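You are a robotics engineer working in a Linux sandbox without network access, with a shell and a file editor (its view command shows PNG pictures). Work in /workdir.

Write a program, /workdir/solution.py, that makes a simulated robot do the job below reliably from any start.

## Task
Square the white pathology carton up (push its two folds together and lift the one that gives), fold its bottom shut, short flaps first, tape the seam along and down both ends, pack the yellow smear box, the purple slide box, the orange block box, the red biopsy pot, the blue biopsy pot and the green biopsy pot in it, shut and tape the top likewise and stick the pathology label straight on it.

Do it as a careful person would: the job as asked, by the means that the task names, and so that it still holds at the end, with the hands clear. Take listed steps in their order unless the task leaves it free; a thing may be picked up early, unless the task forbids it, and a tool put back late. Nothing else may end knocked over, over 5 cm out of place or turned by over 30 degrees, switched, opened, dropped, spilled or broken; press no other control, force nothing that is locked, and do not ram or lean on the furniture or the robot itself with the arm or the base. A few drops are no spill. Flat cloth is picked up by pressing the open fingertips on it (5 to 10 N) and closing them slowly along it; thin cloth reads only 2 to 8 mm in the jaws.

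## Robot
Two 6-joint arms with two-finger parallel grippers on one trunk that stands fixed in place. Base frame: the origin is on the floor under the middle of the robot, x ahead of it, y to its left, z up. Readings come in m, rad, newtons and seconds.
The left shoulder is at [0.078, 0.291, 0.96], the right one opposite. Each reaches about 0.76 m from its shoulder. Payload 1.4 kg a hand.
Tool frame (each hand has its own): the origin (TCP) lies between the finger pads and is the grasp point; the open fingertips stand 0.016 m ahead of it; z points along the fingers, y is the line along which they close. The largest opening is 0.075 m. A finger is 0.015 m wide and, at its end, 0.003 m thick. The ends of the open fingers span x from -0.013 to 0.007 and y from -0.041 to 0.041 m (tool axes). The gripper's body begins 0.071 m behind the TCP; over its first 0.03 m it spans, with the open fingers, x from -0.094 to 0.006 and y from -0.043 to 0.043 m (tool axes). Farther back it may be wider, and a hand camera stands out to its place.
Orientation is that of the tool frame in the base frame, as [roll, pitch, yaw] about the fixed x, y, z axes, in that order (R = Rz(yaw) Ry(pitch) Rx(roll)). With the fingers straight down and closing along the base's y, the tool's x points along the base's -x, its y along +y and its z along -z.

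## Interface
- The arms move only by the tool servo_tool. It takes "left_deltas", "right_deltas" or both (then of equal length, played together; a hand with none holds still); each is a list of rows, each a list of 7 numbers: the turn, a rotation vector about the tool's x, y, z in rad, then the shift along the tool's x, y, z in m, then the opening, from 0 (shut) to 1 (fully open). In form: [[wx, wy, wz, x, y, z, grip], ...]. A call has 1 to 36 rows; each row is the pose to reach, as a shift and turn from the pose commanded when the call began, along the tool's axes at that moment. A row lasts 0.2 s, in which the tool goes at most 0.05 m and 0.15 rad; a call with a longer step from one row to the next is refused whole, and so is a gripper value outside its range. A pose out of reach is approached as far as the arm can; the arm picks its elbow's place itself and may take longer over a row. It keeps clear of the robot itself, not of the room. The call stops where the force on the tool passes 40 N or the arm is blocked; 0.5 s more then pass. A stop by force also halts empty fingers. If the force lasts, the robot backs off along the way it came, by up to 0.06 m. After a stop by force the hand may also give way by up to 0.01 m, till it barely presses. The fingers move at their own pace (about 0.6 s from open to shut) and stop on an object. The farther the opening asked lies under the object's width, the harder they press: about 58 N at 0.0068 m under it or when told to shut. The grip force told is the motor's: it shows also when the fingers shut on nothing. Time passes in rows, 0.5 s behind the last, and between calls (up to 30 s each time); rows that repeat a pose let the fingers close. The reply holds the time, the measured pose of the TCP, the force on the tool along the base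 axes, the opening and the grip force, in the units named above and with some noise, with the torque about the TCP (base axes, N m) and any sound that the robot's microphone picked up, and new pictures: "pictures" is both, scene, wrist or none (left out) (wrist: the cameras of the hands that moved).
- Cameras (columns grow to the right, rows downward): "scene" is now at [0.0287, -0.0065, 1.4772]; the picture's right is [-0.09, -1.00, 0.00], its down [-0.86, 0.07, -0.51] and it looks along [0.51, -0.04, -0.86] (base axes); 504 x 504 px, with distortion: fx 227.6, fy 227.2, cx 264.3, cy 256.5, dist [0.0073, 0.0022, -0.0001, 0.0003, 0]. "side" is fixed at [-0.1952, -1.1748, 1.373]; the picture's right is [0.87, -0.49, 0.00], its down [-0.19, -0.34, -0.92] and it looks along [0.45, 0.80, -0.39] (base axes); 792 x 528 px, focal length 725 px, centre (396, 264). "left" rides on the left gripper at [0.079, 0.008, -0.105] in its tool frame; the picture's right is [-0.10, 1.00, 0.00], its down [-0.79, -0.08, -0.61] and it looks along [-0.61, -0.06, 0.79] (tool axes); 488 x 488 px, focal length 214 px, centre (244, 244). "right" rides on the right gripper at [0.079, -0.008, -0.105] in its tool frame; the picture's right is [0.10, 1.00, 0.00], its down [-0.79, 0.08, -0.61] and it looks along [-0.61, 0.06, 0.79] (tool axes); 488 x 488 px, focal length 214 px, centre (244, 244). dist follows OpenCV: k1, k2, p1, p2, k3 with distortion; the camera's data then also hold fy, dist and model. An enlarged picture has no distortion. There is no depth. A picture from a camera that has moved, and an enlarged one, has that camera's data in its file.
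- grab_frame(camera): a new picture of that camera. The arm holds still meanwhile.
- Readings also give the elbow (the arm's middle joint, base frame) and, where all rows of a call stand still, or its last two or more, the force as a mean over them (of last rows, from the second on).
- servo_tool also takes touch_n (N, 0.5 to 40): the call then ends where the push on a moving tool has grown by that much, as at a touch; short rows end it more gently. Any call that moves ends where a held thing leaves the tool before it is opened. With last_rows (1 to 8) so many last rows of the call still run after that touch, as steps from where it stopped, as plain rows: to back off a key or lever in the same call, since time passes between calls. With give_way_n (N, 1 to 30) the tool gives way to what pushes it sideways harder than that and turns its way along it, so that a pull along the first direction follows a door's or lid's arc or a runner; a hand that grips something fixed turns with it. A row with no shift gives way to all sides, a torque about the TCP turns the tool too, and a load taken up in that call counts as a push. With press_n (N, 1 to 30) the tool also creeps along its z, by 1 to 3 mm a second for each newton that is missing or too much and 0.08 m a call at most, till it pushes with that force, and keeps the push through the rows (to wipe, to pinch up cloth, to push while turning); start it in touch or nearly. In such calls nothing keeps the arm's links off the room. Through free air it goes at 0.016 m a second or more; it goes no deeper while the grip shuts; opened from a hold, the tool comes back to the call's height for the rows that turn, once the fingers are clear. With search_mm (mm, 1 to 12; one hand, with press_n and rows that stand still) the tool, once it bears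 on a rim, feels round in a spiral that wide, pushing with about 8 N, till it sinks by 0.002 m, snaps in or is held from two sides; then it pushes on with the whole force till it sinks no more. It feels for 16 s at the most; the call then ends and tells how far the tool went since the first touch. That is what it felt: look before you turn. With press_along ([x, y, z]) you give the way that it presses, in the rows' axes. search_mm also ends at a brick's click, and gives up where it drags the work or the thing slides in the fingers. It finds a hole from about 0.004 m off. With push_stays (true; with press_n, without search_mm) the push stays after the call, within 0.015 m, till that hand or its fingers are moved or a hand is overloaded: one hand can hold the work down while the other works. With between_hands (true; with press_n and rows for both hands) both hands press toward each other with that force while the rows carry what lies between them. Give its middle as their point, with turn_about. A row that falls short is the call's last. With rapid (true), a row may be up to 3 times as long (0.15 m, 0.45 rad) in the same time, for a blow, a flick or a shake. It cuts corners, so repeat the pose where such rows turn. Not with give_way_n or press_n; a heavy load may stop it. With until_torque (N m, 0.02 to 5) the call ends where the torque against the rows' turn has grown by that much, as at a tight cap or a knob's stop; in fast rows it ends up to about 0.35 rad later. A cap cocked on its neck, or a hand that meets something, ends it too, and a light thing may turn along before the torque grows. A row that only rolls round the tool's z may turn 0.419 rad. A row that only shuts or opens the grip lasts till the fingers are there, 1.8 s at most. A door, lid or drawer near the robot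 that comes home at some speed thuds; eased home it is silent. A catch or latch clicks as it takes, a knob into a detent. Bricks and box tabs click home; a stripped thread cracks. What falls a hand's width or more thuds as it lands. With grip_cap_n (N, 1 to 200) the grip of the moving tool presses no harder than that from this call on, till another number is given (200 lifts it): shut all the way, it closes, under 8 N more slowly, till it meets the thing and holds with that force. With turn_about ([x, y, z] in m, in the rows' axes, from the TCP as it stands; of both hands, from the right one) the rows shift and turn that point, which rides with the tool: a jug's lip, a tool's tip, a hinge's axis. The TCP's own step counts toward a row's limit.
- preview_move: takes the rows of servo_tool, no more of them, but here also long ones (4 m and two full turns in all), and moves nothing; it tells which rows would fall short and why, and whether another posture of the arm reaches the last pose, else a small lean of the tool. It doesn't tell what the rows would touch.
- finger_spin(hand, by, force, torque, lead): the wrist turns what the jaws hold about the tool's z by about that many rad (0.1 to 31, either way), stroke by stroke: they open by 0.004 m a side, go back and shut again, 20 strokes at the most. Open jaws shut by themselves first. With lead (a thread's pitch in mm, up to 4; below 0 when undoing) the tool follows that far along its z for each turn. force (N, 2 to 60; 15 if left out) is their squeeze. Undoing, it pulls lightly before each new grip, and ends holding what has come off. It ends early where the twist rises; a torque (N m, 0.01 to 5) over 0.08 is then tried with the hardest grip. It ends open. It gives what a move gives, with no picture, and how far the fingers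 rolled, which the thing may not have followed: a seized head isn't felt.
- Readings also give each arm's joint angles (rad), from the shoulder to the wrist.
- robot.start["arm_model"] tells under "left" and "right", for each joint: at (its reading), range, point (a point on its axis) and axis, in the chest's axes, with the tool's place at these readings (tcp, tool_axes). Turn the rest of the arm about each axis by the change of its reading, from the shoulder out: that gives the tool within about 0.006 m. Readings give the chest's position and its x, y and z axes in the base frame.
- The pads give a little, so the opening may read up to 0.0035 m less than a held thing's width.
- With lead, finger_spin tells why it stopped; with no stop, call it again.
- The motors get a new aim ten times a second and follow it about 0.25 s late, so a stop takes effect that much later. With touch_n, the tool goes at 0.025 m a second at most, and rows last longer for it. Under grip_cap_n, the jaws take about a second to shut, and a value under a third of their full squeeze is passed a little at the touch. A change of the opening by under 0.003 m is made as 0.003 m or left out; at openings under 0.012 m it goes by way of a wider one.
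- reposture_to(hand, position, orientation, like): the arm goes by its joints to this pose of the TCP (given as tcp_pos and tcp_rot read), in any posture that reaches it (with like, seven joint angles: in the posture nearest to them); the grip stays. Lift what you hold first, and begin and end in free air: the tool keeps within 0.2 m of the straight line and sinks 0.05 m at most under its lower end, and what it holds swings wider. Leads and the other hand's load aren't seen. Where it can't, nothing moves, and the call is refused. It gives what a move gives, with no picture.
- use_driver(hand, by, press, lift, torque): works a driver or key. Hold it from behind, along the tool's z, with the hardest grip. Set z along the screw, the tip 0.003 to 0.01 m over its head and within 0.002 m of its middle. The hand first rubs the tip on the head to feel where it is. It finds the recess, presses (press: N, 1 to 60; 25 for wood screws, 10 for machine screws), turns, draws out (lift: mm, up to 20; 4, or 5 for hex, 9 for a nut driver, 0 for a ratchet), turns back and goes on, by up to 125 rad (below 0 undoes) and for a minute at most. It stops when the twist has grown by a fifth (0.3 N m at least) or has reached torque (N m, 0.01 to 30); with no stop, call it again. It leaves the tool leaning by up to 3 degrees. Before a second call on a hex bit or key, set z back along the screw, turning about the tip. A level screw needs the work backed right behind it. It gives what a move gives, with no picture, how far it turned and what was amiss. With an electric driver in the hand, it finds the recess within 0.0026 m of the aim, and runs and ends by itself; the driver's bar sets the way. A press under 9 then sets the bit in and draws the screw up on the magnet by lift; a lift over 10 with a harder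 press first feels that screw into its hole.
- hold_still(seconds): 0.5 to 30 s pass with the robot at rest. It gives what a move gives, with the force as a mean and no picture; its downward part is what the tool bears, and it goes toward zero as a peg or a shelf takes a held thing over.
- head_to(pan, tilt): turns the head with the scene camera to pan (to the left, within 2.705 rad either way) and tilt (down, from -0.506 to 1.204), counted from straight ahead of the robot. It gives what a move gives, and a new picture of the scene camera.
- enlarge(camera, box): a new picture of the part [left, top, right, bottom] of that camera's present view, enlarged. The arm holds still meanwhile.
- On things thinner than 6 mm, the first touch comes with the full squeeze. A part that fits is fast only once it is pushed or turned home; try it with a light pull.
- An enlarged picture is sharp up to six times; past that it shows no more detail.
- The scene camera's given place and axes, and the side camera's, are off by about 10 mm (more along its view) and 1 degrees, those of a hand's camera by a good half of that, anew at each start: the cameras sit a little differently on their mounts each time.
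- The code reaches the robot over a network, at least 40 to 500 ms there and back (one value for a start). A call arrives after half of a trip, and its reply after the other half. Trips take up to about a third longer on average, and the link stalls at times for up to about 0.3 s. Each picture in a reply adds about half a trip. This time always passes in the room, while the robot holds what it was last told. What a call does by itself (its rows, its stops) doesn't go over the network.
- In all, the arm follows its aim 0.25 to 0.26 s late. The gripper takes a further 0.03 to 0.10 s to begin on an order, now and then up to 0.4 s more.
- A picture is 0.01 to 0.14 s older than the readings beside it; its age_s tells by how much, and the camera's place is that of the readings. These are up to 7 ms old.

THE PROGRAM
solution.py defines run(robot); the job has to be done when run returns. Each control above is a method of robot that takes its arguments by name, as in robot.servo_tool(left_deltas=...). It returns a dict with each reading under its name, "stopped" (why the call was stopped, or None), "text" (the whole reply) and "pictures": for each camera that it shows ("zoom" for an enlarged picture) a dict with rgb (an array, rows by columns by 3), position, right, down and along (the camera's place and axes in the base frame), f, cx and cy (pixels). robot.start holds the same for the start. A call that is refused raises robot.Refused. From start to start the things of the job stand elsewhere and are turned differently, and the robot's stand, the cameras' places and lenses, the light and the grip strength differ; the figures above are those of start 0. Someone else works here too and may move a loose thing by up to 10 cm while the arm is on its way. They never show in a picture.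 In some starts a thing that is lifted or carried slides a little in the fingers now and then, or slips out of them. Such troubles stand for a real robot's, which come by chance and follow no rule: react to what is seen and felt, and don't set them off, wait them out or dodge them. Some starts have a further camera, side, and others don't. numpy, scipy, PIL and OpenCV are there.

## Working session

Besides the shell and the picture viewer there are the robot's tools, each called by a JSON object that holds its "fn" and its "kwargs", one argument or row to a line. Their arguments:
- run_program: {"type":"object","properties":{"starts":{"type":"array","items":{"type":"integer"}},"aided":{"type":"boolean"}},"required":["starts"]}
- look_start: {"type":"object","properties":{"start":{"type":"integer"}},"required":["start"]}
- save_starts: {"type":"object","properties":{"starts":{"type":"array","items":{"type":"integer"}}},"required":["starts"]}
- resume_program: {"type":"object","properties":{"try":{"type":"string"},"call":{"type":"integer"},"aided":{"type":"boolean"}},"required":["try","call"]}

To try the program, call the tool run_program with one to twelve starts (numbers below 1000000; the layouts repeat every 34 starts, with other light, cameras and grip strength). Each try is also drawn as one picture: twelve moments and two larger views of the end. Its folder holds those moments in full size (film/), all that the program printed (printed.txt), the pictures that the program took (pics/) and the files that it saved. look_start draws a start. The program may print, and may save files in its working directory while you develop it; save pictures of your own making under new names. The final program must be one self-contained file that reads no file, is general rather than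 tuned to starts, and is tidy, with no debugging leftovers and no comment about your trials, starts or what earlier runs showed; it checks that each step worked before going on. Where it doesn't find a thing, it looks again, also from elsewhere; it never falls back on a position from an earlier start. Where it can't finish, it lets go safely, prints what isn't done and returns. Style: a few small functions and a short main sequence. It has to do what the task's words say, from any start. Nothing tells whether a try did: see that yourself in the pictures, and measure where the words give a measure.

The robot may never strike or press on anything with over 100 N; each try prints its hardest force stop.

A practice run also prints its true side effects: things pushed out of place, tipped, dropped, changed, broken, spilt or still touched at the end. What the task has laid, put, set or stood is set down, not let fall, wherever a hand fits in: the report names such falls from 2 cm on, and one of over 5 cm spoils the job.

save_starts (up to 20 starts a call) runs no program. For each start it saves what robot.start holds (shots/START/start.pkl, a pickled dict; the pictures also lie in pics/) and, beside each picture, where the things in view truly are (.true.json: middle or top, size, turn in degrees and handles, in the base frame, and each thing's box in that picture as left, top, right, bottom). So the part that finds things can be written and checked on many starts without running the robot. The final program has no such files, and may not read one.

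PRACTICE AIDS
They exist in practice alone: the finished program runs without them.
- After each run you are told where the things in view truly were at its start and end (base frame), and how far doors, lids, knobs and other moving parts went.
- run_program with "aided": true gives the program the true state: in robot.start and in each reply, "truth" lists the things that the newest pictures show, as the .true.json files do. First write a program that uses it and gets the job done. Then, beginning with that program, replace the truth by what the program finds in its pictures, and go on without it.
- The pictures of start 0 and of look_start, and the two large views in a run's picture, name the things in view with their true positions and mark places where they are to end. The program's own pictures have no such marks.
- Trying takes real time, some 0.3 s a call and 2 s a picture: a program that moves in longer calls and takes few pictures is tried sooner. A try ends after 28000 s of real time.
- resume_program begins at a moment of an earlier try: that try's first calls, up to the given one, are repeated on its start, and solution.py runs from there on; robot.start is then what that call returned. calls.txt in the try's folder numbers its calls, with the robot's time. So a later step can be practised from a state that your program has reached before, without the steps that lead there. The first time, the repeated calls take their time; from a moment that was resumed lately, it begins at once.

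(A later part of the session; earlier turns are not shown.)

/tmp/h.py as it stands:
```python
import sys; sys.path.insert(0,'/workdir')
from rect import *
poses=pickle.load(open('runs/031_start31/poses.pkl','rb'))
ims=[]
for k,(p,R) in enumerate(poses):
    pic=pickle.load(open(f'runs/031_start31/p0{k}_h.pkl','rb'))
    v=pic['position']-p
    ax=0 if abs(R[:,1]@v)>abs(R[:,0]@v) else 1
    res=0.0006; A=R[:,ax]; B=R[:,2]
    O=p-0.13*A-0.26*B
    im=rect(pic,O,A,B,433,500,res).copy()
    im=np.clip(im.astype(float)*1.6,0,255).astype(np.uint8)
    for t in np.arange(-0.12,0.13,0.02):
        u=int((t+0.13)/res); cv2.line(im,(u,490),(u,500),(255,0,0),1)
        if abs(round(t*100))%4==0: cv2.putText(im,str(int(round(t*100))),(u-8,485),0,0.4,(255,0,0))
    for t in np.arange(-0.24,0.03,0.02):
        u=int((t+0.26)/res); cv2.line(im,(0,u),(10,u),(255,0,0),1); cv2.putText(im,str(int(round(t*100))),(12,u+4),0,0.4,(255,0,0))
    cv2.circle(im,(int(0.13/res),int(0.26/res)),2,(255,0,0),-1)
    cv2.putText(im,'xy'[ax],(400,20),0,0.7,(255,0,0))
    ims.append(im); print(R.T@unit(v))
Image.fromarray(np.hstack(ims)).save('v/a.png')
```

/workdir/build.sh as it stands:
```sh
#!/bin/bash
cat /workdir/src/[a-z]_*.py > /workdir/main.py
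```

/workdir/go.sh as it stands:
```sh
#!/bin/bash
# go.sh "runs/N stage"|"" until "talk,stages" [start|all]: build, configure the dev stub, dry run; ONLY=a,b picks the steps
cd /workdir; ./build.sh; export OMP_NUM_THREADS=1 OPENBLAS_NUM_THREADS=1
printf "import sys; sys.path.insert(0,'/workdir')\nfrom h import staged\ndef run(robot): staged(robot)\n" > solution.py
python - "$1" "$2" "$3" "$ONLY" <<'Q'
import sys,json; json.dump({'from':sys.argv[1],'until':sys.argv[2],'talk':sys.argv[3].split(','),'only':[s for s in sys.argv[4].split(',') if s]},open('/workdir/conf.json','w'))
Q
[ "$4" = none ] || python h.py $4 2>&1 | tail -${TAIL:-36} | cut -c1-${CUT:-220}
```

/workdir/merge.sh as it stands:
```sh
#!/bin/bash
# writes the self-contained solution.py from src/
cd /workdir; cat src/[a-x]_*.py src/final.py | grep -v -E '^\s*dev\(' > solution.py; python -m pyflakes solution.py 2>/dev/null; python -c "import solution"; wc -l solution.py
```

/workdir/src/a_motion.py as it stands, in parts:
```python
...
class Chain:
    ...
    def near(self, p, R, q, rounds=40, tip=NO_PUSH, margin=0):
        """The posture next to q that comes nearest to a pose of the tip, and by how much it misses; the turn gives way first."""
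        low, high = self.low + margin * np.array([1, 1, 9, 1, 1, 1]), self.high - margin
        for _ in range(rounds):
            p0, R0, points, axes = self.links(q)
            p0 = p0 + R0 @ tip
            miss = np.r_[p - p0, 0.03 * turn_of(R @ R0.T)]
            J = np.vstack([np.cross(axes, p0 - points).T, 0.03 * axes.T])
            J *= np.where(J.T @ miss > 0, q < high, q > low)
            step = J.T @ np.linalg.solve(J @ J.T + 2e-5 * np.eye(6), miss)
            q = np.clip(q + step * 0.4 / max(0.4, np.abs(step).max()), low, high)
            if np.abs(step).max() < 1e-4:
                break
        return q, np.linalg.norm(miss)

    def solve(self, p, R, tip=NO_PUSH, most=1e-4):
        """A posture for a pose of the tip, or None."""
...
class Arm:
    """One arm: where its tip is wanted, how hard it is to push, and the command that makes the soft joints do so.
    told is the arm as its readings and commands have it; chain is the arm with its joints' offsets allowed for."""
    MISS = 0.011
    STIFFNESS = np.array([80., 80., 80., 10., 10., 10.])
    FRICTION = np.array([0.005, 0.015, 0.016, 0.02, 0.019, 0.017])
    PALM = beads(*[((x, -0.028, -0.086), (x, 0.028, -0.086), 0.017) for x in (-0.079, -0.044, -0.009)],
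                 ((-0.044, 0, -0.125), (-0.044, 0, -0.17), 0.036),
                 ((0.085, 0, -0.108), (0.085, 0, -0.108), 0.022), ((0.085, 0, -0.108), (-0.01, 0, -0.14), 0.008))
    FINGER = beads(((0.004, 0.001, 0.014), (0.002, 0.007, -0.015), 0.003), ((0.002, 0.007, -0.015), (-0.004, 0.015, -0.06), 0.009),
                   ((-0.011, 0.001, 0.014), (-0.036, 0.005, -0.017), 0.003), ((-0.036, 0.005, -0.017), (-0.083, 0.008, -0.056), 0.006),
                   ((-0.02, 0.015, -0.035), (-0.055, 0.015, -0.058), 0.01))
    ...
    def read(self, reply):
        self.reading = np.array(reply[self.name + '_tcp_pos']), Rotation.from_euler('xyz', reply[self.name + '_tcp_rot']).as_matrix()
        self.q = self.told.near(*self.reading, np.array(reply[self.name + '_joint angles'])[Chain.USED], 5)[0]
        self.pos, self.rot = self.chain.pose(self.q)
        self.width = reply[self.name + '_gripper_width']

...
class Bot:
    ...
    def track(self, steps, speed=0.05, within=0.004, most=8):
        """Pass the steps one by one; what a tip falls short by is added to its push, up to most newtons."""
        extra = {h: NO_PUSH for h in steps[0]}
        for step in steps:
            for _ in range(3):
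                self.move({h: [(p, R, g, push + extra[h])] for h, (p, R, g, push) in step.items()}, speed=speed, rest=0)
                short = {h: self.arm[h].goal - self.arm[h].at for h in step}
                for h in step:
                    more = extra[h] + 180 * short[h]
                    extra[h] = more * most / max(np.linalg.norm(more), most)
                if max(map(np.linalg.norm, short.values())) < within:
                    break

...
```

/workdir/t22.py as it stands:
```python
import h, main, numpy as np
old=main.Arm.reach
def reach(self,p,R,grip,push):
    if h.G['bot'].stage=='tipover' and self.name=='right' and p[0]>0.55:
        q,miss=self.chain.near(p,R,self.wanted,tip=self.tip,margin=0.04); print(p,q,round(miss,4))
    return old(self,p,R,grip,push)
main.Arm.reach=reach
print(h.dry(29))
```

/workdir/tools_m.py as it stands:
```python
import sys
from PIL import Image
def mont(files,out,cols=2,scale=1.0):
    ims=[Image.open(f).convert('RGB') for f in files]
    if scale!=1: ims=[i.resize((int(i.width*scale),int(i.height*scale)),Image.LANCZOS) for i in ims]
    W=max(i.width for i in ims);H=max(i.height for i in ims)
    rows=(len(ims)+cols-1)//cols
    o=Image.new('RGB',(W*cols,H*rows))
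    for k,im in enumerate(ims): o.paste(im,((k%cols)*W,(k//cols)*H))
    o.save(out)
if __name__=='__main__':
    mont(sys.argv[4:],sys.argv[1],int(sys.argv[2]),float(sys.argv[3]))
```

```bash
cd /workdir && cat conf.json; ./go.sh "" tipover "" none;  NOROUTE=1 python t22.py | tail -22
```

```text
{"from": "", "until": "square", "talk": [""], "only": []}[ 0.574 -0.145  0.908] [ 0.051  0.782  1.165  0.93   0.537 -0.998] 0.0
[ 0.575 -0.138  0.902] [ 0.066  0.788  1.182  0.882  0.541 -0.969] 0.0
[ 0.571 -0.135  0.902] [ 0.073  0.767  1.22   0.855  0.543 -0.957] 0.0
[ 0.567 -0.132  0.902] [ 0.08   0.747  1.256  0.828  0.545 -0.944] 0.0
[ 0.563 -0.129  0.902] [ 0.087  0.727  1.291  0.803  0.547 -0.932] 0.0
[ 0.564 -0.13   0.902] [ 0.085  0.731  1.284  0.808  0.547 -0.934] 0.0
[ 0.565 -0.13   0.902] [ 0.084  0.735  1.277  0.813  0.546 -0.937] 0.0
[ 0.566 -0.131  0.902] [ 0.082  0.739  1.27   0.818  0.546 -0.939] 0.0
[ 0.562 -0.131  0.91 ] [ 0.091  0.706  1.282  0.816  0.577 -0.883] 0.0
[ 0.559 -0.132  0.918] [ 0.099  0.676  1.287  0.82   0.609 -0.831] 0.0
[ 0.556 -0.133  0.926] [ 0.108  0.649  1.286  0.831  0.641 -0.781] 0.0
[ 0.552 -0.134  0.935] [ 0.117  0.626  1.279  0.847  0.673 -0.733] 0.0
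[ 0.555 -0.11   0.901] [0.246 1.008 0.606 1.204 1.043 0.119] 0.0
[ 0.561 -0.109  0.895] [0.245 1.061 0.528 1.23  1.042 0.117] 0.0
[ 0.567 -0.108  0.889] [0.243 1.132 0.414 1.274 1.042 0.116] 0.0
[ 0.573 -0.108  0.883] [0.242 1.155 0.395 1.258 1.042 0.12 ] 0.007
[ 0.579 -0.107  0.877] [0.241 1.168 0.395 1.23  1.042 0.124] 0.0153
['square rgap=-0.004@square_u:1091', 'FAIL tipover tip_over:1330 the right hand cannot reach [ 0.579 -0.107  0.877]']
```

```bash
cd /workdir && python - <<'Q'
p='src/a_motion.py'; s=open(p).read()
s=s.replace("""            J *= np.where(J.T @ miss > 0, q < high, q > low)
            step = J.T @ np.linalg.solve(J @ J.T + 2e-5 * np.eye(6), miss)
""","""            for _ in range(3):
                step = J.T @ np.linalg.solve(J @ J.T + 2e-5 * np.eye(6), miss)
                free = np.where(step > 0, q < high, q > low) | (step == 0)
                if free.all():
                    break
                J *= free
""")
open(p,'w').write(s)
Q
sed -i 's/MISS = 0.011/MISS = 0.008/' src/a_motion.py; ./build.sh; NOROUTE=1 python t22.py | tail -8;  NOROUTE=1 CUT=300 TAIL=40 G=-0.01 S=0 ./go.sh "" rub "" all; ./merge.sh
```

```text
[ 0.579 -0.107  0.877] [0.241 1.168 0.395 1.23  1.042 0.124] 0.0007
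[ 0.58  -0.117  0.877] [0.222 1.168 0.395 1.241 1.036 0.104] 0.0004
[ 0.581 -0.127  0.877] [0.204 1.167 0.395 1.252 1.031 0.083] 0.0007
[ 0.582 -0.129  0.889] [0.206 0.949 0.776 1.005 1.053 0.082] 0.0
[ 0.582 -0.132  0.902] [0.209 0.818 0.981 0.847 1.075 0.079] 0.0
[ 0.582 -0.134  0.914] [0.212 0.712 1.14  0.711 1.097 0.074] 0.0
[ 0.583 -0.137  0.927] [0.215 0.62  1.275 0.588 1.118 0.067] 0.0
['square rgap=-0.004@square_u:1095']
6 | square rgap=-0.02@square_u:1095
19 | peel bend=64@
20 | stand dev=3@rstand_up:1155 | peel bend=56@
22 | square rgap=-0.012@square_u:1095
23 | stand dev=8@rstand_up:1155 | shift dev=5@lpinch:1221 | pack dev=7@lput_item:1559
28 | square lgap=-0.017@square_u:1117
31 | pack more ora=-20@
32 | gunturn rest=[24 -46 62]@0.008
33 | pack more pur=22@ | peel bend=72@
1653 solution.py
```

{"fn": "run_program", "kwargs": {
  "starts": [0,6,12,23,26,28]
}}

```text
start 0: the program ran to its end; ended at 248 s after 153 calls; force stops 0; side effects: none; picture: runs/104_start0/film.png
truly, at the start (base frame, m): yellow smear box middle [0.5, 0.395, 0.755], turned -170.0 degrees; white pathology carton inside top [0.472, 0.003, 0.818], turned -83.0 degrees; purple slide box middle [0.525, 0.227, 0.759], turned -169.0 degrees; orange block box middle [0.513, 0.311, 0.761], turned -175.0 degrees; red biopsy pot middle [0.431, 0.213, 0.765], turned -172.0 degrees; blue biopsy pot middle [0.419, 0.297, 0.765], turned -172.0 degrees; green biopsy pot middle [0.406, 0.381, 0.765], turned -172.0 degrees; pathology label middle [0.476, -0.505, 0.815], turned -110.0 degrees; white pathology carton front bottom flap middle [0.428, -0.002, 0.742], turned to 0.0 degrees (shut 90.0, open 0.0); white pathology carton left bottom flap middle [0.428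, 0.033, 0.748], turned to 0.0 degrees (shut 90.0, open 0.0); white pathology carton back bottom flap middle [0.445, -0.151, 0.751], turned to 0.0 degrees (shut 90.0, open 0.0); white pathology carton right bottom flap middle [0.453, -0.185, 0.744], turned to -0.0 degrees (shut 90.0, open 0.0); white pathology carton left wall middle [0.512, 0.043, 0.748], turned to 2.0 degrees (shut 90.0, open 0.0); specimen tray middle [0.473, 0.305, 0.746], turned -172.0 degrees; white pathology carton back wall middle [0.533, -0.141, 0.751], turned to 178.0 degrees (shut 90.0, open 0.0); white pathology carton right wall middle [0.537, -0.176, 0.744], turned to 2.0 degrees (shut 90.0, open 0.0)
truly, at the end (base frame, m): white pathology carton middle [0.476, 0.051, 0.742], turned -84.0 degrees; yellow smear box middle [0.5, 0.395, 0.755], turned -169.0 degrees; white pathology carton inside top [0.432, 0.046, 0.818], turned -84.0 degrees; purple slide box middle [0.525, 0.227, 0.759], turned -168.0 degrees; orange block box middle [0.513, 0.311, 0.761], turned -175.0 degrees; red biopsy pot middle [0.432, 0.213, 0.765], turned -171.0 degrees; blue biopsy pot middle [0.419, 0.297, 0.765], turned -171.0 degrees; green biopsy pot middle [0.406, 0.381, 0.765], turned -171.0 degrees; pathology label middle [0.476, -0.505, 0.815], turned -110.0 degrees; label feeder middle [0.5, -0.514, 0.777], turned -110.0 degrees; specimen tray middle [0.473, 0.305, 0.746], turned -171.0 degrees
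truly, parts that move: white pathology carton front bottom flap turns from 90 (shut) to 0 (open) degrees: 0 at the start, 0 to 0 on the way, 0 at the end; white pathology carton left bottom flap turns from 90 (shut) to 0 (open) degrees: 0 at the start, 0 to 0 on the way, 0 at the end; white pathology carton back bottom flap turns from 90 (shut) to 0 (open) degrees: 0 at the start, 0 to 0.1 on the way, 0.1 at the end; white pathology carton right bottom flap turns from 90 (shut) to 0 (open) degrees: -0 at the start, -0 to -0 on the way, 0 at the end; white pathology carton left wall turns from 90 (shut) to 0 (open) degrees: 2 at the start, 2 to 2 on the way, 2 at the end; white pathology carton back wall turns from 90 (shut) to 0 (open) degrees: 178 at the start, 178 to 178 on the way, 178 at the end; white pathology carton right wall turns from 90 (shut) to 0 (open) degrees: 2 at the start, 2 to 2 on the way, 2 at the end; white pathology carton left top flap turns from 90 (shut) to 0 (open) degrees: 0 at the start, 0 to 0 on the way, 0 at the end
Stopped: the carton is not seen. Not done: squaring the carton up, shutting and taping the bottom, packing, shutting and taping the top, labelling

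start 6: the program ran to its end; ended at 1471 s after 900 calls; force stops 0; side effects: none; picture: runs/104_start6/film.png
truly, at the start (base frame, m): white pathology carton middle [0.451, 0.075, 0.742], turned -72.0 degrees; yellow smear box middle [0.339, 0.296, 0.755], turned -10.0 degrees; white pathology carton inside top [0.409, 0.061, 0.818], turned -72.0 degrees; purple slide box middle [0.373, 0.462, 0.759], turned -9.0 degrees; orange block box middle [0.356, 0.379, 0.761], turned -16.0 degrees; red biopsy pot middle [0.466, 0.443, 0.765], turned -12.0 degrees; blue biopsy pot middle [0.449, 0.36, 0.765], turned -12.0 degrees; green biopsy pot middle [0.432, 0.277, 0.765], turned -12.0 degrees; pathology label middle [0.416, -0.459, 0.815], turned -75.0 degrees; white pathology carton front bottom flap middle [0.367, 0.047, 0.742], turned to 0.0 degrees (shut 90.0, open 0.0); white pathology carton left bottom flap middle [0.359, 0.082, 0.748], turned to 0.0 degrees (shut 90.0, open 0.0); white pathology carton back bottom flap middle [0.413, -0.095, 0.751], turned to 0.0 degrees (shut 90.0, open 0.0); white pathology carton left wall middle [0.44, 0.108, 0.748], turned to 2.0 degrees (shut 90.0, open 0.0); white pathology carton back wall middle [0.498, -0.068, 0.751], turned to 178.0 degrees (shut 90.0, open 0.0); specimen tray middle [0.395, 0.371, 0.746], turned -12.0 degrees; white pathology carton left top flap middle [0.521, 0.135, 0.748], turned to 0.0 degrees (shut 90.0, open 0.0)
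truly, at the end (base frame, m): white pathology carton middle [0.433, -0.018, 0.792], turned 105.0 degrees; yellow smear box middle [0.483, -0.01, 0.756], turned 104.0 degrees; white pathology carton inside top [0.507, 0.002, 0.748], turned 105.0 degrees; purple slide box middle [0.542, 0.008, 0.76], turned 108.0 degrees; orange block box middle [0.463, 0.06, 0.764], turned 107.0 degrees; red biopsy pot middle [0.521, 0.076, 0.768], turned 99.0 degrees; blue biopsy pot middle [0.555, -0.052, 0.768], turned -88.0 degrees; green biopsy pot middle [0.496, -0.07, 0.768], turned -85.0 degrees; pathology label middle [0.476, -0.01, 0.845], turned 14.0 degrees; label feeder middle [0.441, -0.452, 0.777], turned -75.0 degrees; specimen tray middle [0.395, 0.371, 0.746], turned -12.0 degrees; red tape gun middle [0.435, -0.269, 0.769], turned -11.0 degrees
truly, parts that move: white pathology carton front bottom flap turns from 90 (shut) to 0 (open) degrees: 0 at the start, -6.6 to 90.3 on the way, 90 at the end; white pathology carton left bottom flap turns from 90 (shut) to 0 (open) degrees: 0 at the start, 0 to 149.6 on the way, 89.7 at the end; white pathology carton back bottom flap turns from 90 (shut) to 0 (open) degrees: 0 at the start, -18.9 to 90.3 on the way, 90 at the end; white pathology carton left wall turns from 90 (shut) to 0 (open) degrees: 2 at the start, 2 to 135 on the way, 89 at the end; white pathology carton back wall turns from 90 (shut) to 0 (open) degrees: 178 at the start, 45 to 178 on the way, 91 at the end; white pathology carton left top flap turns from 90 (shut) to 0 (open) degrees: 0 at the start, -3.3 to 130 on the way, 90 at the end; white pathology carton front top flap turns from 90 (shut) to 0 (open) degrees: 0 at the start, -12.3 to 90.3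 on the way, 90.3 at the end; white pathology carton back top flap turns from 90 (shut) to 0 (open) degrees: 0 at the start, -1.6 to 90.3 on the way, 90.2 at the end

start 12: the program ran to its end; ended at 249 s after 152 calls; force stops 0; side effects: none; picture: runs/104_start12/film.png
truly, at the start (base frame, m): white pathology carton middle [0.445, 0.148, 0.742], turned -88.0 degrees; yellow smear box middle [0.31, 0.479, 0.755], turned -85.0 degrees; white pathology carton inside top [0.401, 0.147, 0.818], turned -88.0 degrees; purple slide box middle [0.479, 0.49, 0.759], turned -84.0 degrees; orange block box middle [0.395, 0.485, 0.761], turned -91.0 degrees; red biopsy pot middle [0.485, 0.395, 0.765], turned -87.0 degrees; blue biopsy pot middle [0.4, 0.39, 0.765], turned -87.0 degrees; green biopsy pot middle [0.316, 0.385, 0.765], turned -87.0 degrees; pathology label middle [0.4, -0.431, 0.815], turned -73.0 degrees; white pathology carton back bottom flap middle [0.361, -0.004, 0.751], turned to 0.0 degrees (shut 90.0, open 0.0); white pathology carton front bottom flap middle [0.357, 0.146, 0.742], turned to 0.0 degrees (shut 90.0, open 0.0); white pathology carton back wall middle [0.45, -0.002, 0.751], turned to 178.0 degrees (shut 90.0, open 0.0); white pathology carton left bottom flap middle [0.36, 0.181, 0.748], turned to 0.0 degrees (shut 90.0, open 0.0); white pathology carton left wall middle [0.445, 0.183, 0.748], turned to 2.0 degrees (shut 90.0, open 0.0); specimen tray middle [0.397, 0.445, 0.746], turned -87.0 degrees; white pathology carton back top flap middle [0.538, 0.001, 0.751], turned to 0.0 degrees (shut 90.0, open 0.0)
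truly, at the end (base frame, m): white pathology carton middle [0.432, 0.116, 0.742], turned -87.0 degrees; yellow smear box middle [0.31, 0.479, 0.755], turned -85.0 degrees; white pathology carton inside top [0.388, 0.114, 0.818], turned -87.0 degrees; purple slide box middle [0.479, 0.49, 0.759], turned -84.0 degrees; orange block box middle [0.395, 0.485, 0.761], turned -91.0 degrees; red biopsy pot middle [0.485, 0.395, 0.765], turned -87.0 degrees; blue biopsy pot middle [0.4, 0.39, 0.765], turned -87.0 degrees; green biopsy pot middle [0.316, 0.385, 0.765], turned -87.0 degrees; pathology label middle [0.4, -0.431, 0.815], turned -73.0 degrees; specimen tray middle [0.397, 0.445, 0.746], turned -87.0 degrees; label feeder middle [0.425, -0.423, 0.777], turned -73.0 degrees
truly, parts that move: white pathology carton back bottom flap turns from 90 (shut) to 0 (open) degrees: 0 at the start, 0 to 0 on the way, 0 at the end; white pathology carton front bottom flap turns from 90 (shut) to 0 (open) degrees: 0 at the start, 0 to 0 on the way, 0 at the end; white pathology carton back wall turns from 90 (shut) to 0 (open) degrees: 178 at the start, 178 to 178 on the way, 178 at the end; white pathology carton left bottom flap turns from 90 (shut) to 0 (open) degrees: 0 at the start, 0 to 0 on the way, 0 at the end; white pathology carton left wall turns from 90 (shut) to 0 (open) degrees: 2 at the start, 2 to 2 on the way, 2 at the end; white pathology carton back top flap turns from 90 (shut) to 0 (open) degrees: 0 at the start, 0 to 0 on the way, 0 at the end; white pathology carton left top flap turns from 90 (shut) to 0 (open) degrees: 0 at the start, 0 to 0 on the way, 0 at the end; white pathology carton front top flap turns from 90 (shut) to 0 (open) degrees: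 0 at the start, 0 to 0 on the way, 0 at the end
Stopped: the carton is not seen. Not done: squaring the carton up, shutting and taping the bottom, packing, shutting and taping the top, labelling

start 23: the program ran to its end; ended at 439 s after 236 calls; force stops 0; side effects: none; picture: runs/104_start23/film.png
truly, at the start (base frame, m): white pathology carton middle [0.52, -0.032, 0.742], turned -91.0 degrees; yellow smear box middle [0.471, 0.225, 0.755], turned -12.0 degrees; white pathology carton inside top [0.476, -0.031, 0.818], turned -91.0 degrees; purple slide box middle [0.511, 0.39, 0.759], turned -11.0 degrees; orange block box middle [0.491, 0.308, 0.761], turned -18.0 degrees; red biopsy pot middle [0.604, 0.368, 0.765], turned -14.0 degrees; blue biopsy pot middle [0.584, 0.285, 0.765], turned -14.0 degrees; green biopsy pot middle [0.564, 0.203, 0.765], turned -14.0 degrees; pathology label middle [0.492, -0.554, 0.815], turned -81.0 degrees; white pathology carton front bottom flap middle [0.432, -0.03, 0.742], turned to 0.0 degrees (shut 90.0, open 0.0); white pathology carton left bottom flap middle [0.436, 0.005, 0.748], turned to 0.0 degrees (shut 90.0, open 0.0); white pathology carton back bottom flap middle [0.429, -0.18, 0.751], turned to 0.0 degrees (shut 90.0, open 0.0); white pathology carton left wall middle [0.521, 0.003, 0.748], turned to 2.0 degrees (shut 90.0, open 0.0); white pathology carton back wall middle [0.517, -0.182, 0.751], turned to 178.0 degrees (shut 90.0, open 0.0); specimen tray middle [0.53, 0.298, 0.746], turned -14.0 degrees; white pathology carton left top flap middle [0.606, 0.001, 0.748], turned to 0.0 degrees (shut 90.0, open 0.0)
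truly, at the end (base frame, m): white pathology carton middle [0.362, 0.048, 0.862], turned -95.0 degrees; yellow smear box middle [0.472, 0.226, 0.755], turned -11.0 degrees; white pathology carton inside top [0.437, 0.041, 0.909], turned -95.0 degrees; purple slide box middle [0.511, 0.391, 0.759], turned -10.0 degrees; orange block box middle [0.491, 0.308, 0.761], turned -17.0 degrees; red biopsy pot middle [0.604, 0.369, 0.765], turned -14.0 degrees; blue biopsy pot middle [0.584, 0.286, 0.765], turned -14.0 degrees; green biopsy pot middle [0.564, 0.203, 0.765], turned -14.0 degrees; pathology label middle [0.492, -0.554, 0.815], turned -81.0 degrees; red tape gun middle [0.593, -0.379, 0.769], turned 5.0 degrees; label feeder middle [0.518, -0.55, 0.777], turned -81.0 degrees; pink patient top middle [0.807, -0.603, 0.784], its own corners (two of the hem, then the upper outer ends) [[0.816, -0.697, 0.744], [0.788, -0.593, 0.742], [0.936, -0.684, 0.752], [0.748, -0.672, 0.741]], the middle of its top edge [0.84, -0.493, 0.744], 12% lying open; white pathology carton right wall middle [0.429, -0.069, 0.864], turned to 90.9 degrees (shut 90.0, open 0.0); white pathology carton right bottom flap middle [0.43, -0.031, 0.917], turned to 81.1 degrees (shut 90.0, open 0.0); white pathology carton back top flap middle [0.518, 0.037, 0.778], turned to 0.2 degrees (shut 90.0, open 0.0); white pathology carton back wall middle [0.515, 0.037, 0.867], turned to 89.1 degrees (shut 90.0, open 0.0)
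truly, parts that move: white pathology carton front bottom flap turns from 90 (shut) to 0 (open) degrees: 0 at the start, 0 to 0.2 on the way, 0.2 at the end; white pathology carton left bottom flap turns from 90 (shut) to 0 (open) degrees: 0 at the start, 0 to 141.3 on the way, 75.1 at the end; white pathology carton back bottom flap turns from 90 (shut) to 0 (open) degrees: 0 at the start, -12.4 to 7.1 on the way, -1.4 at the end; white pathology carton left wall turns from 90 (shut) to 0 (open) degrees: 2 at the start, 2 to 135 on the way, 90.9 at the end; white pathology carton back wall turns from 90 (shut) to 0 (open) degrees: 178 at the start, 45 to 178 on the way, 89.1 at the end; white pathology carton left top flap turns from 90 (shut) to 0 (open) degrees: 0 at the start, 0 to 5.2 on the way, 1.1 at the end; white pathology carton front top flap turns from 90 (shut) to 0 (open) degrees: 0 at the start, 0 to 1.8 on the way, 1.8 at the end; white pathology carton back top flap turns from 90 (shut) to 0 (open) degrees: 0 at the start, 0 to 0.2 on the way, 0.2 at the end
Stopped: the right hand cannot reach [ 0.544 -0.395  0.822]. Not done: shutting and taping the bottom, packing, shutting and taping the top, labelling

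start 26: the program ran to its end; ended at 154 s after 116 calls; force stops 0; side effects: none; picture: runs/104_start26/film.png
truly, at the start (base frame, m): white pathology carton middle [0.395, 0.144, 0.742], turned -123.0 degrees; yellow smear box middle [0.297, 0.521, 0.755], turned -102.0 degrees; white pathology carton inside top [0.358, 0.168, 0.818], turned -123.0 degrees; purple slide box middle [0.462, 0.481, 0.759], turned -101.0 degrees; orange block box middle [0.379, 0.501, 0.761], turned -108.0 degrees; red biopsy pot middle [0.439, 0.389, 0.765], turned -104.0 degrees; blue biopsy pot middle [0.357, 0.409, 0.765], turned -104.0 degrees; green biopsy pot middle [0.274, 0.429, 0.765], turned -104.0 degrees; pathology label middle [0.395, -0.444, 0.815], turned -64.0 degrees; white pathology carton back bottom flap middle [0.239, 0.067, 0.751], turned to 0.0 degrees (shut 90.0, open 0.0); white pathology carton back wall middle [0.313, 0.018, 0.751], turned to 178.0 degrees (shut 90.0, open 0.0); white pathology carton right bottom flap middle [0.223, 0.035, 0.744], turned to -0.0 degrees (shut 90.0, open 0.0); white pathology carton right wall middle [0.294, -0.011, 0.744], turned to 2.0 degrees (shut 90.0, open 0.0); specimen tray middle [0.37, 0.462, 0.746], turned -104.0 degrees; white pathology carton back top flap middle [0.387, -0.03, 0.751], turned to 0.0 degrees (shut 90.0, open 0.0); white pathology carton right top flap middle [0.365, -0.058, 0.744], turned to -0.0 degrees (shut 90.0, open 0.0)
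truly, at the end (base frame, m): yellow smear box middle [0.297, 0.521, 0.755], turned -102.0 degrees; white pathology carton inside top [0.358, 0.168, 0.818], turned -123.0 degrees; purple slide box middle [0.462, 0.481, 0.759], turned -101.0 degrees; orange block box middle [0.379, 0.501, 0.761], turned -108.0 degrees; red biopsy pot middle [0.439, 0.389, 0.765], turned -104.0 degrees; blue biopsy pot middle [0.357, 0.409, 0.765], turned -104.0 degrees; green biopsy pot middle [0.274, 0.429, 0.765], turned -104.0 degrees; pathology label middle [0.395, -0.444, 0.815], turned -64.0 degrees; white pathology carton left wall middle [0.414, 0.173, 0.748], turned to 2.0 degrees (shut 90.0, open 0.0); white pathology carton left bottom flap middle [0.343, 0.22, 0.748], turned to 0.0 degrees (shut 90.0, open 0.0); white pathology carton front bottom flap middle [0.32, 0.192, 0.742], turned to 0.0 degrees (shut 90.0, open 0.0); white pathology carton left top flap middle [0.485, 0.127, 0.748], turned to 0.0 degrees (shut 90.0, open 0.0); white pathology carton front top flap middle [0.469, 0.095, 0.742], turned to 0.0 degrees (shut 90.0, open 0.0); white pathology carton back top flap middle [0.387, -0.03, 0.751], turned to 0.0 degrees (shut 90.0, open 0.0); white pathology carton right top flap middle [0.365, -0.058, 0.744], turned to -0.0 degrees (shut 90.0, open 0.0); white pathology carton back wall middle [0.313, 0.018, 0.751], turned to 178.0 degrees (shut 90.0, open 0.0)
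truly, parts that move: white pathology carton back bottom flap turns from 90 (shut) to 0 (open) degrees: 0 at the start, 0 to 0 on the way, 0 at the end; white pathology carton back wall turns from 90 (shut) to 0 (open) degrees: 178 at the start, 178 to 178 on the way, 178 at the end; white pathology carton right bottom flap turns from 90 (shut) to 0 (open) degrees: -0 at the start, -0 to -0 on the way, -0 at the end; white pathology carton right wall turns from 90 (shut) to 0 (open) degrees: 2 at the start, 2 to 2 on the way, 2 at the end; white pathology carton back top flap turns from 90 (shut) to 0 (open) degrees: 0 at the start, 0 to 0 on the way, 0 at the end; white pathology carton right top flap turns from 90 (shut) to 0 (open) degrees: -0 at the start, -0 to -0 on the way, -0 at the end; white pathology carton front bottom flap turns from 90 (shut) to 0 (open) degrees: 0 at the start, 0 to 0 on the way, 0 at the end; white pathology carton left bottom flap turns from 90 (shut) to 0 (open) degrees: 0 at the start, 0 to 0 on the way, 0 at the end
Stopped: a hand is held up. Not done: squaring the carton up, shutting and taping the bottom, packing, shutting and taping the top, labelling

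start 28: the program ran to its end; ended at 302 s after 222 calls; force stops 0; side effects: none; picture: runs/104_start28/film.png
truly, at the start (base frame, m): white pathology carton middle [0.457, 0.053, 0.742], turned -84.0 degrees; yellow smear box middle [0.582, 0.41, 0.755], turned 136.0 degrees; white pathology carton inside top [0.413, 0.049, 0.818], turned -84.0 degrees; purple slide box middle [0.459, 0.292, 0.759], turned 137.0 degrees; orange block box middle [0.521, 0.351, 0.761], turned 130.0 degrees; red biopsy pot middle [0.394, 0.361, 0.765], turned 134.0 degrees; blue biopsy pot middle [0.455, 0.42, 0.765], turned 134.0 degrees; green biopsy pot middle [0.516, 0.478, 0.765], turned 134.0 degrees; pathology label middle [0.466, -0.449, 0.815], turned -107.0 degrees; white pathology carton back bottom flap middle [0.384, -0.105, 0.751], turned to 0.0 degrees (shut 90.0, open 0.0); white pathology carton front bottom flap middle [0.369, 0.044, 0.742], turned to 0.0 degrees (shut 90.0, open 0.0); white pathology carton left bottom flap middle [0.369, 0.079, 0.748], turned to 0.0 degrees (shut 90.0, open 0.0); white pathology carton right bottom flap middle [0.392, -0.14, 0.744], turned to -0.0 degrees (shut 90.0, open 0.0); white pathology carton back wall middle [0.472, -0.096, 0.751], turned to 178.0 degrees (shut 90.0, open 0.0); white pathology carton left wall middle [0.454, 0.088, 0.748], turned to 2.0 degrees (shut 90.0, open 0.0); white pathology carton right wall middle [0.476, -0.131, 0.744], turned to 2.0 degrees (shut 90.0, open 0.0)
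truly, at the end (base frame, m): white pathology carton middle [0.432, 0.034, 0.742], turned -106.0 degrees; yellow smear box middle [0.582, 0.41, 0.755], turned 136.0 degrees; white pathology carton inside top [0.389, 0.046, 0.818], turned -106.0 degrees; purple slide box middle [0.459, 0.292, 0.759], turned 137.0 degrees; orange block box middle [0.521, 0.351, 0.761], turned 130.0 degrees; red biopsy pot middle [0.394, 0.361, 0.765], turned 134.0 degrees; blue biopsy pot middle [0.455, 0.42, 0.765], turned 134.0 degrees; green biopsy pot middle [0.516, 0.478, 0.765], turned 134.0 degrees; pathology label middle [0.466, -0.449, 0.815], turned -107.0 degrees; label feeder middle [0.49, -0.456, 0.777], turned -107.0 degrees; specimen tray middle [0.493, 0.38, 0.746], turned 134.0 degrees; red tape gun middle [0.498, -0.28, 0.769], turned 6.0 degrees
truly, parts that move: white pathology carton back bottom flap turns from 90 (shut) to 0 (open) degrees: 0 at the start, 0 to 0 on the way, 0 at the end; white pathology carton front bottom flap turns from 90 (shut) to 0 (open) degrees: 0 at the start, 0 to 0 on the way, 0 at the end; white pathology carton left bottom flap turns from 90 (shut) to 0 (open) degrees: 0 at the start, 0 to 0 on the way, 0 at the end; white pathology carton right bottom flap turns from 90 (shut) to 0 (open) degrees: -0 at the start, -0 to -0 on the way, 0 at the end; white pathology carton back wall turns from 90 (shut) to 0 (open) degrees: 178 at the start, 178 to 178 on the way, 178 at the end; white pathology carton left wall turns from 90 (shut) to 0 (open) degrees: 2 at the start, 2 to 2 on the way, 2 at the end; white pathology carton right wall turns from 90 (shut) to 0 (open) degrees: 2 at the start, 2 to 2 on the way, 2 at the end; white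 pathology carton left top flap turns from 90 (shut) to 0 (open) degrees: 0 at the start, 0 to 0 on the way, 0 at the end
Stopped: the carton is not seen. Not done: squaring the carton up, shutting and taping the bottom, packing, shutting and taping the top, labelling
```

```bash
cd /workdir && cp solution.py safe_104.py && ls runs/104_start0 runs/104_start0/film && tail -60 runs/104_start0/calls.txt | cut -c1-150 | awk 'NR%2==0' | head -30
```

```text
runs/104_start0:
calls.txt
film
film.png
pics
printed.txt
solution.py

runs/104_start0/film:
00_0s.png
01_19s.png
02_28s.png
03_44s.png
04_58s.png
05_95s.png
06_115s.png
07_144s.png
08_189s.png
09_237s.png
10_242s.png
11_248s.png
95 144.1 s head_to
97 146.2 s servo_tool
99 148.7 s servo_tool
101 151.1 s servo_tool
103 156.5 s servo_tool
105 160.0 s head_to
107 162.1 s head_to
109 164.1 s servo_tool
111 167.7 s servo_tool
113 169.3 s enlarge
115 172.4 s servo_tool
117 174.8 s servo_tool
119 177.1 s servo_tool
121 181.1 s servo_tool
123 183.7 s servo_tool
125 187.6 s servo_tool
127 190.7 s servo_tool
129 194.3 s servo_tool
131 202.9 s servo_tool
133 208.0 s servo_tool
135 218.8 s servo_tool
137 223.8 s servo_tool
139 230.0 s servo_tool
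141 231.9 s enlarge
143 234.5 s enlarge
145 237.1 s enlarge
147 239.8 s enlarge
149 242.5 s enlarge
151 245.3 s enlarge
153 248.2 s enlarge
```

View /workdir/runs/104_start6/film.png

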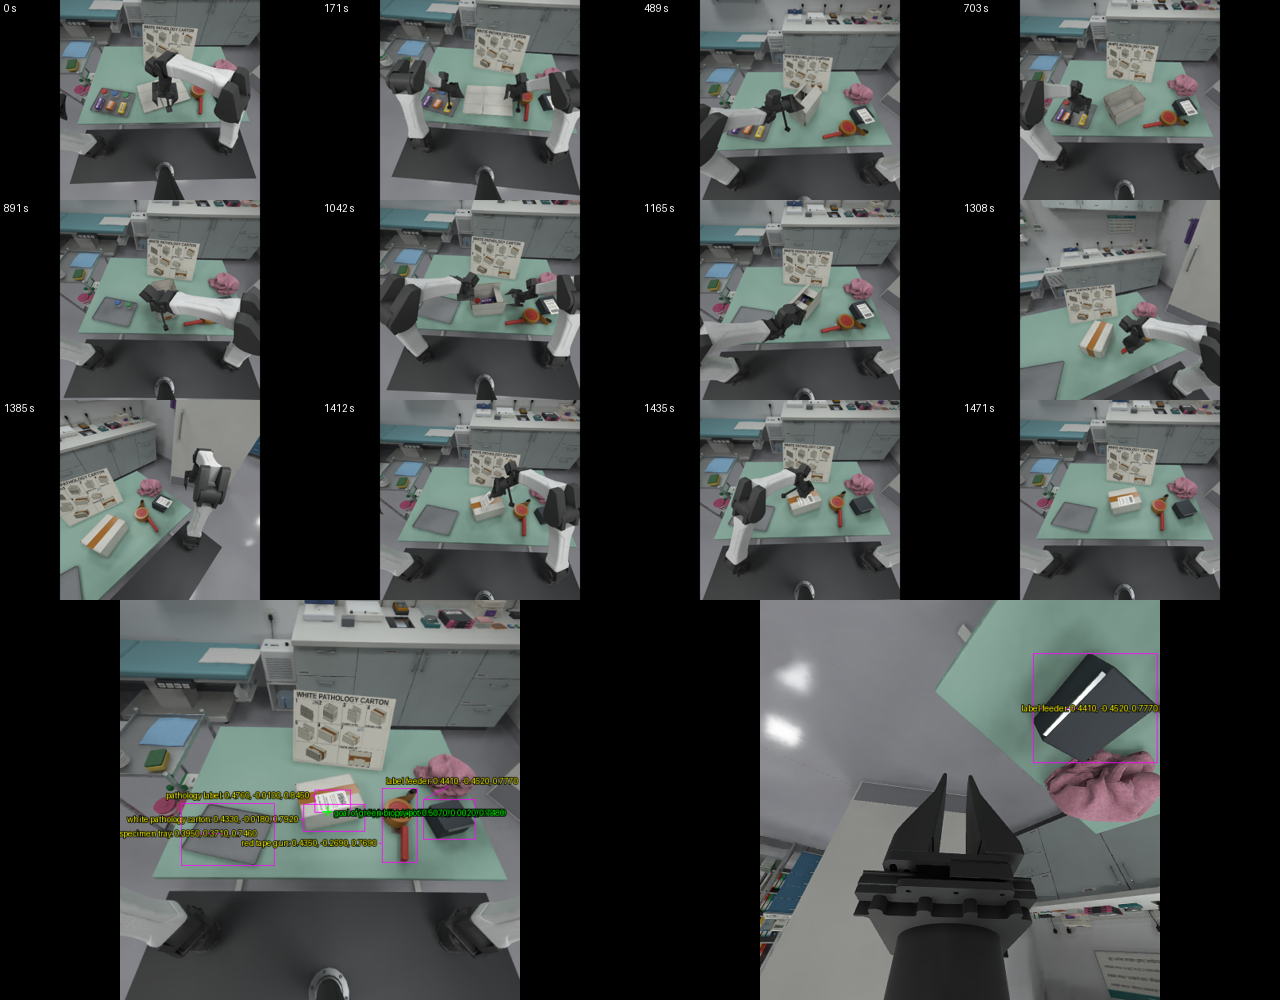

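View /workdir/runs/104_start0/film.png

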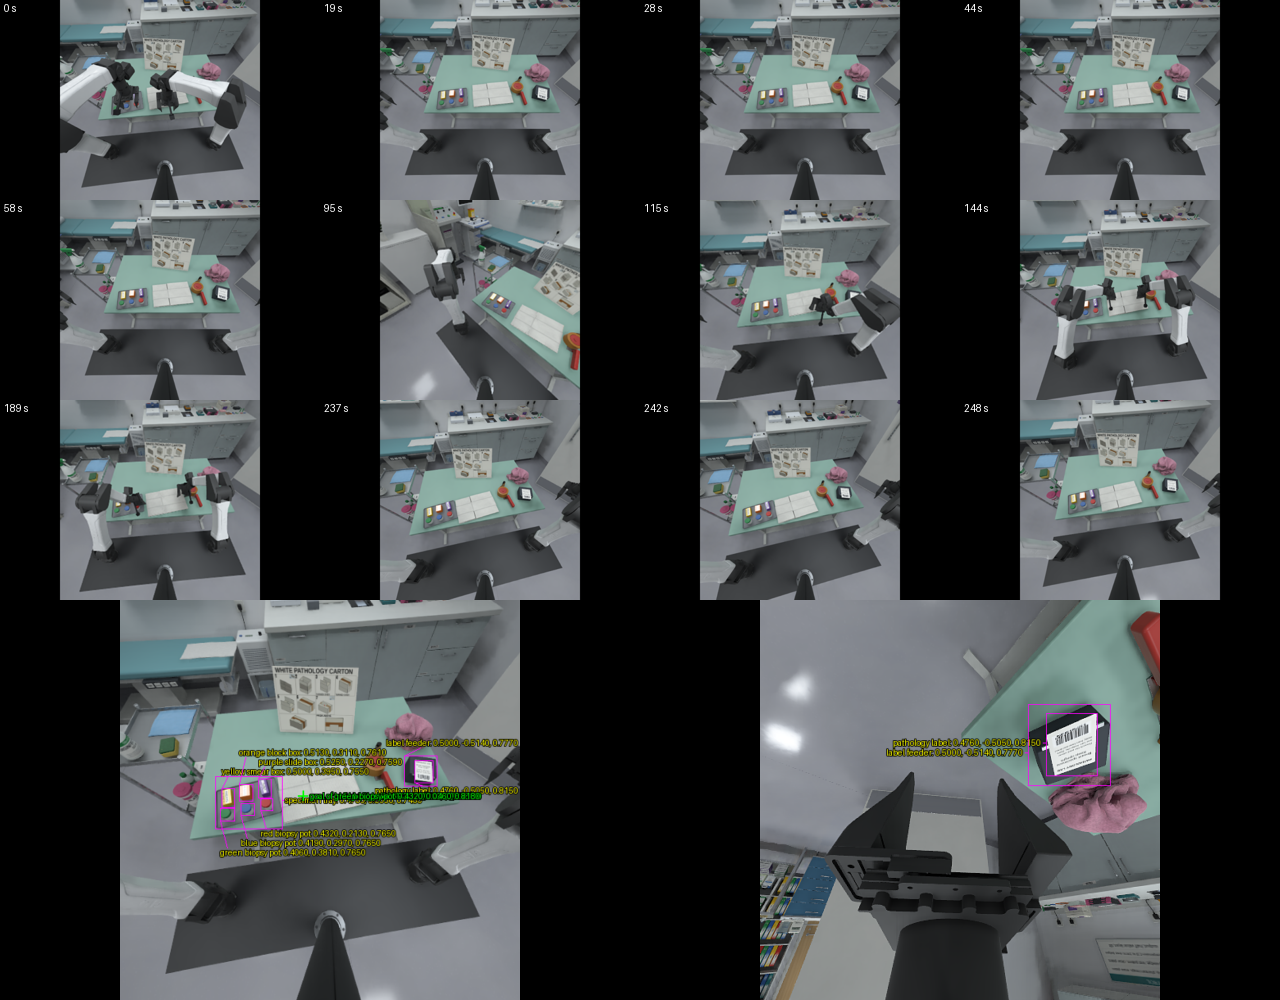

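```bash
cd /workdir && for s in 0 6 12 23 26 28; do ls -l --time-style=full-iso runs/104_start$s/ | awk '{print $7, $9}' | tr '\n' ' ' | sed 's/\.[0-9]* / /g'; echo; done; ls -l --time-style=full-iso solution.py; ls runs/104_start0/pics | tail -30 | tr '\n' ' '
```

```text
  00:00:00 calls.txt 23:11:01 film 00:00:00 film.png 23:10:40 pics 23:10:41 printed.txt 23:05:32 solution.py 
  00:00:00 calls.txt 23:42:53 film 00:00:00 film.png 23:42:10 pics 23:05:32 printed.txt 23:05:32 solution.py 
  00:00:00 calls.txt 23:11:21 film 00:00:00 film.png 23:11:02 pics 23:11:03 printed.txt 23:06:04 solution.py 
  00:00:00 calls.txt 23:15:07 film 00:00:00 film.png 23:14:53 pics 23:14:54 printed.txt 23:05:32 solution.py 
  00:00:00 calls.txt 23:09:28 film 00:00:00 film.png 23:09:16 pics 23:09:20 printed.txt 23:06:05 solution.py 
  00:00:00 calls.txt 23:12:10 film 00:00:00 film.png 23:11:50 pics 23:11:50 printed.txt 23:05:32 solution.py 
-rw-r--r-- 1 agent agent 83110 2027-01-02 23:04:15.437504370 +0000 solution.py
125_zoom.json 125_zoom.png 156_scene.json 156_scene.png 157_zoom.json 157_zoom.png 158_scene.json 158_scene.png 159_zoom.json 159_zoom.png 160_scene.json 160_scene.png 161_zoom.json 161_zoom.png 162_scene.json 162_scene.png 163_zoom.json 163_zoom.png 164_scene.json 164_scene.png 165_zoom.json 165_zoom.png 166_scene.json 166_scene.png 167_zoom.json 167_zoom.png 168_scene.json 168_scene.png 169_zoom.json 169_zoom.png 
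```

```bash
cd /workdir && ls runs/104_start26/film runs/104_start28/film | tr '\n' ' '; tail -22 runs/104_start26/calls.txt | tr '\n' ';'; python tools_m.py v/a.png 4 0.8 $(ls runs/104_start26/film/* | tail -4) $(ls runs/104_start28/film/* | tail -6 | head -4)
```

```text
runs/104_start26/film: 00_0s.png 01_14s.png 02_21s.png 03_30s.png 04_39s.png 05_48s.png 06_57s.png 07_82s.png 08_106s.png 09_122s.png 10_145s.png 11_154s.png  runs/104_start28/film: 00_0s.png 01_19s.png 02_31s.png 03_47s.png 04_90s.png 05_138s.png 06_180s.png 07_212s.png 08_231s.png 09_289s.png 10_295s.png 11_302s.png 95 125.5 s servo_tool;96 129.7 s servo_tool;97 130.8 s head_to;98 131.1 s enlarge;99 132.6 s servo_tool;100 133.9 s servo_tool;101 134.9 s servo_tool;102 136.0 s servo_tool;103 137.1 s servo_tool;104 137.9 s servo_tool;105 141.4 s servo_tool;106 143.6 s servo_tool;107 144.8 s head_to;108 145.0 s enlarge;109 146.6 s head_to;110 146.9 s enlarge;111 148.9 s head_to;112 149.2 s enlarge;113 150.6 s head_to;114 150.8 s enlarge;115 152.2 s servo_tool;116 154.3 s servo_tool;
```

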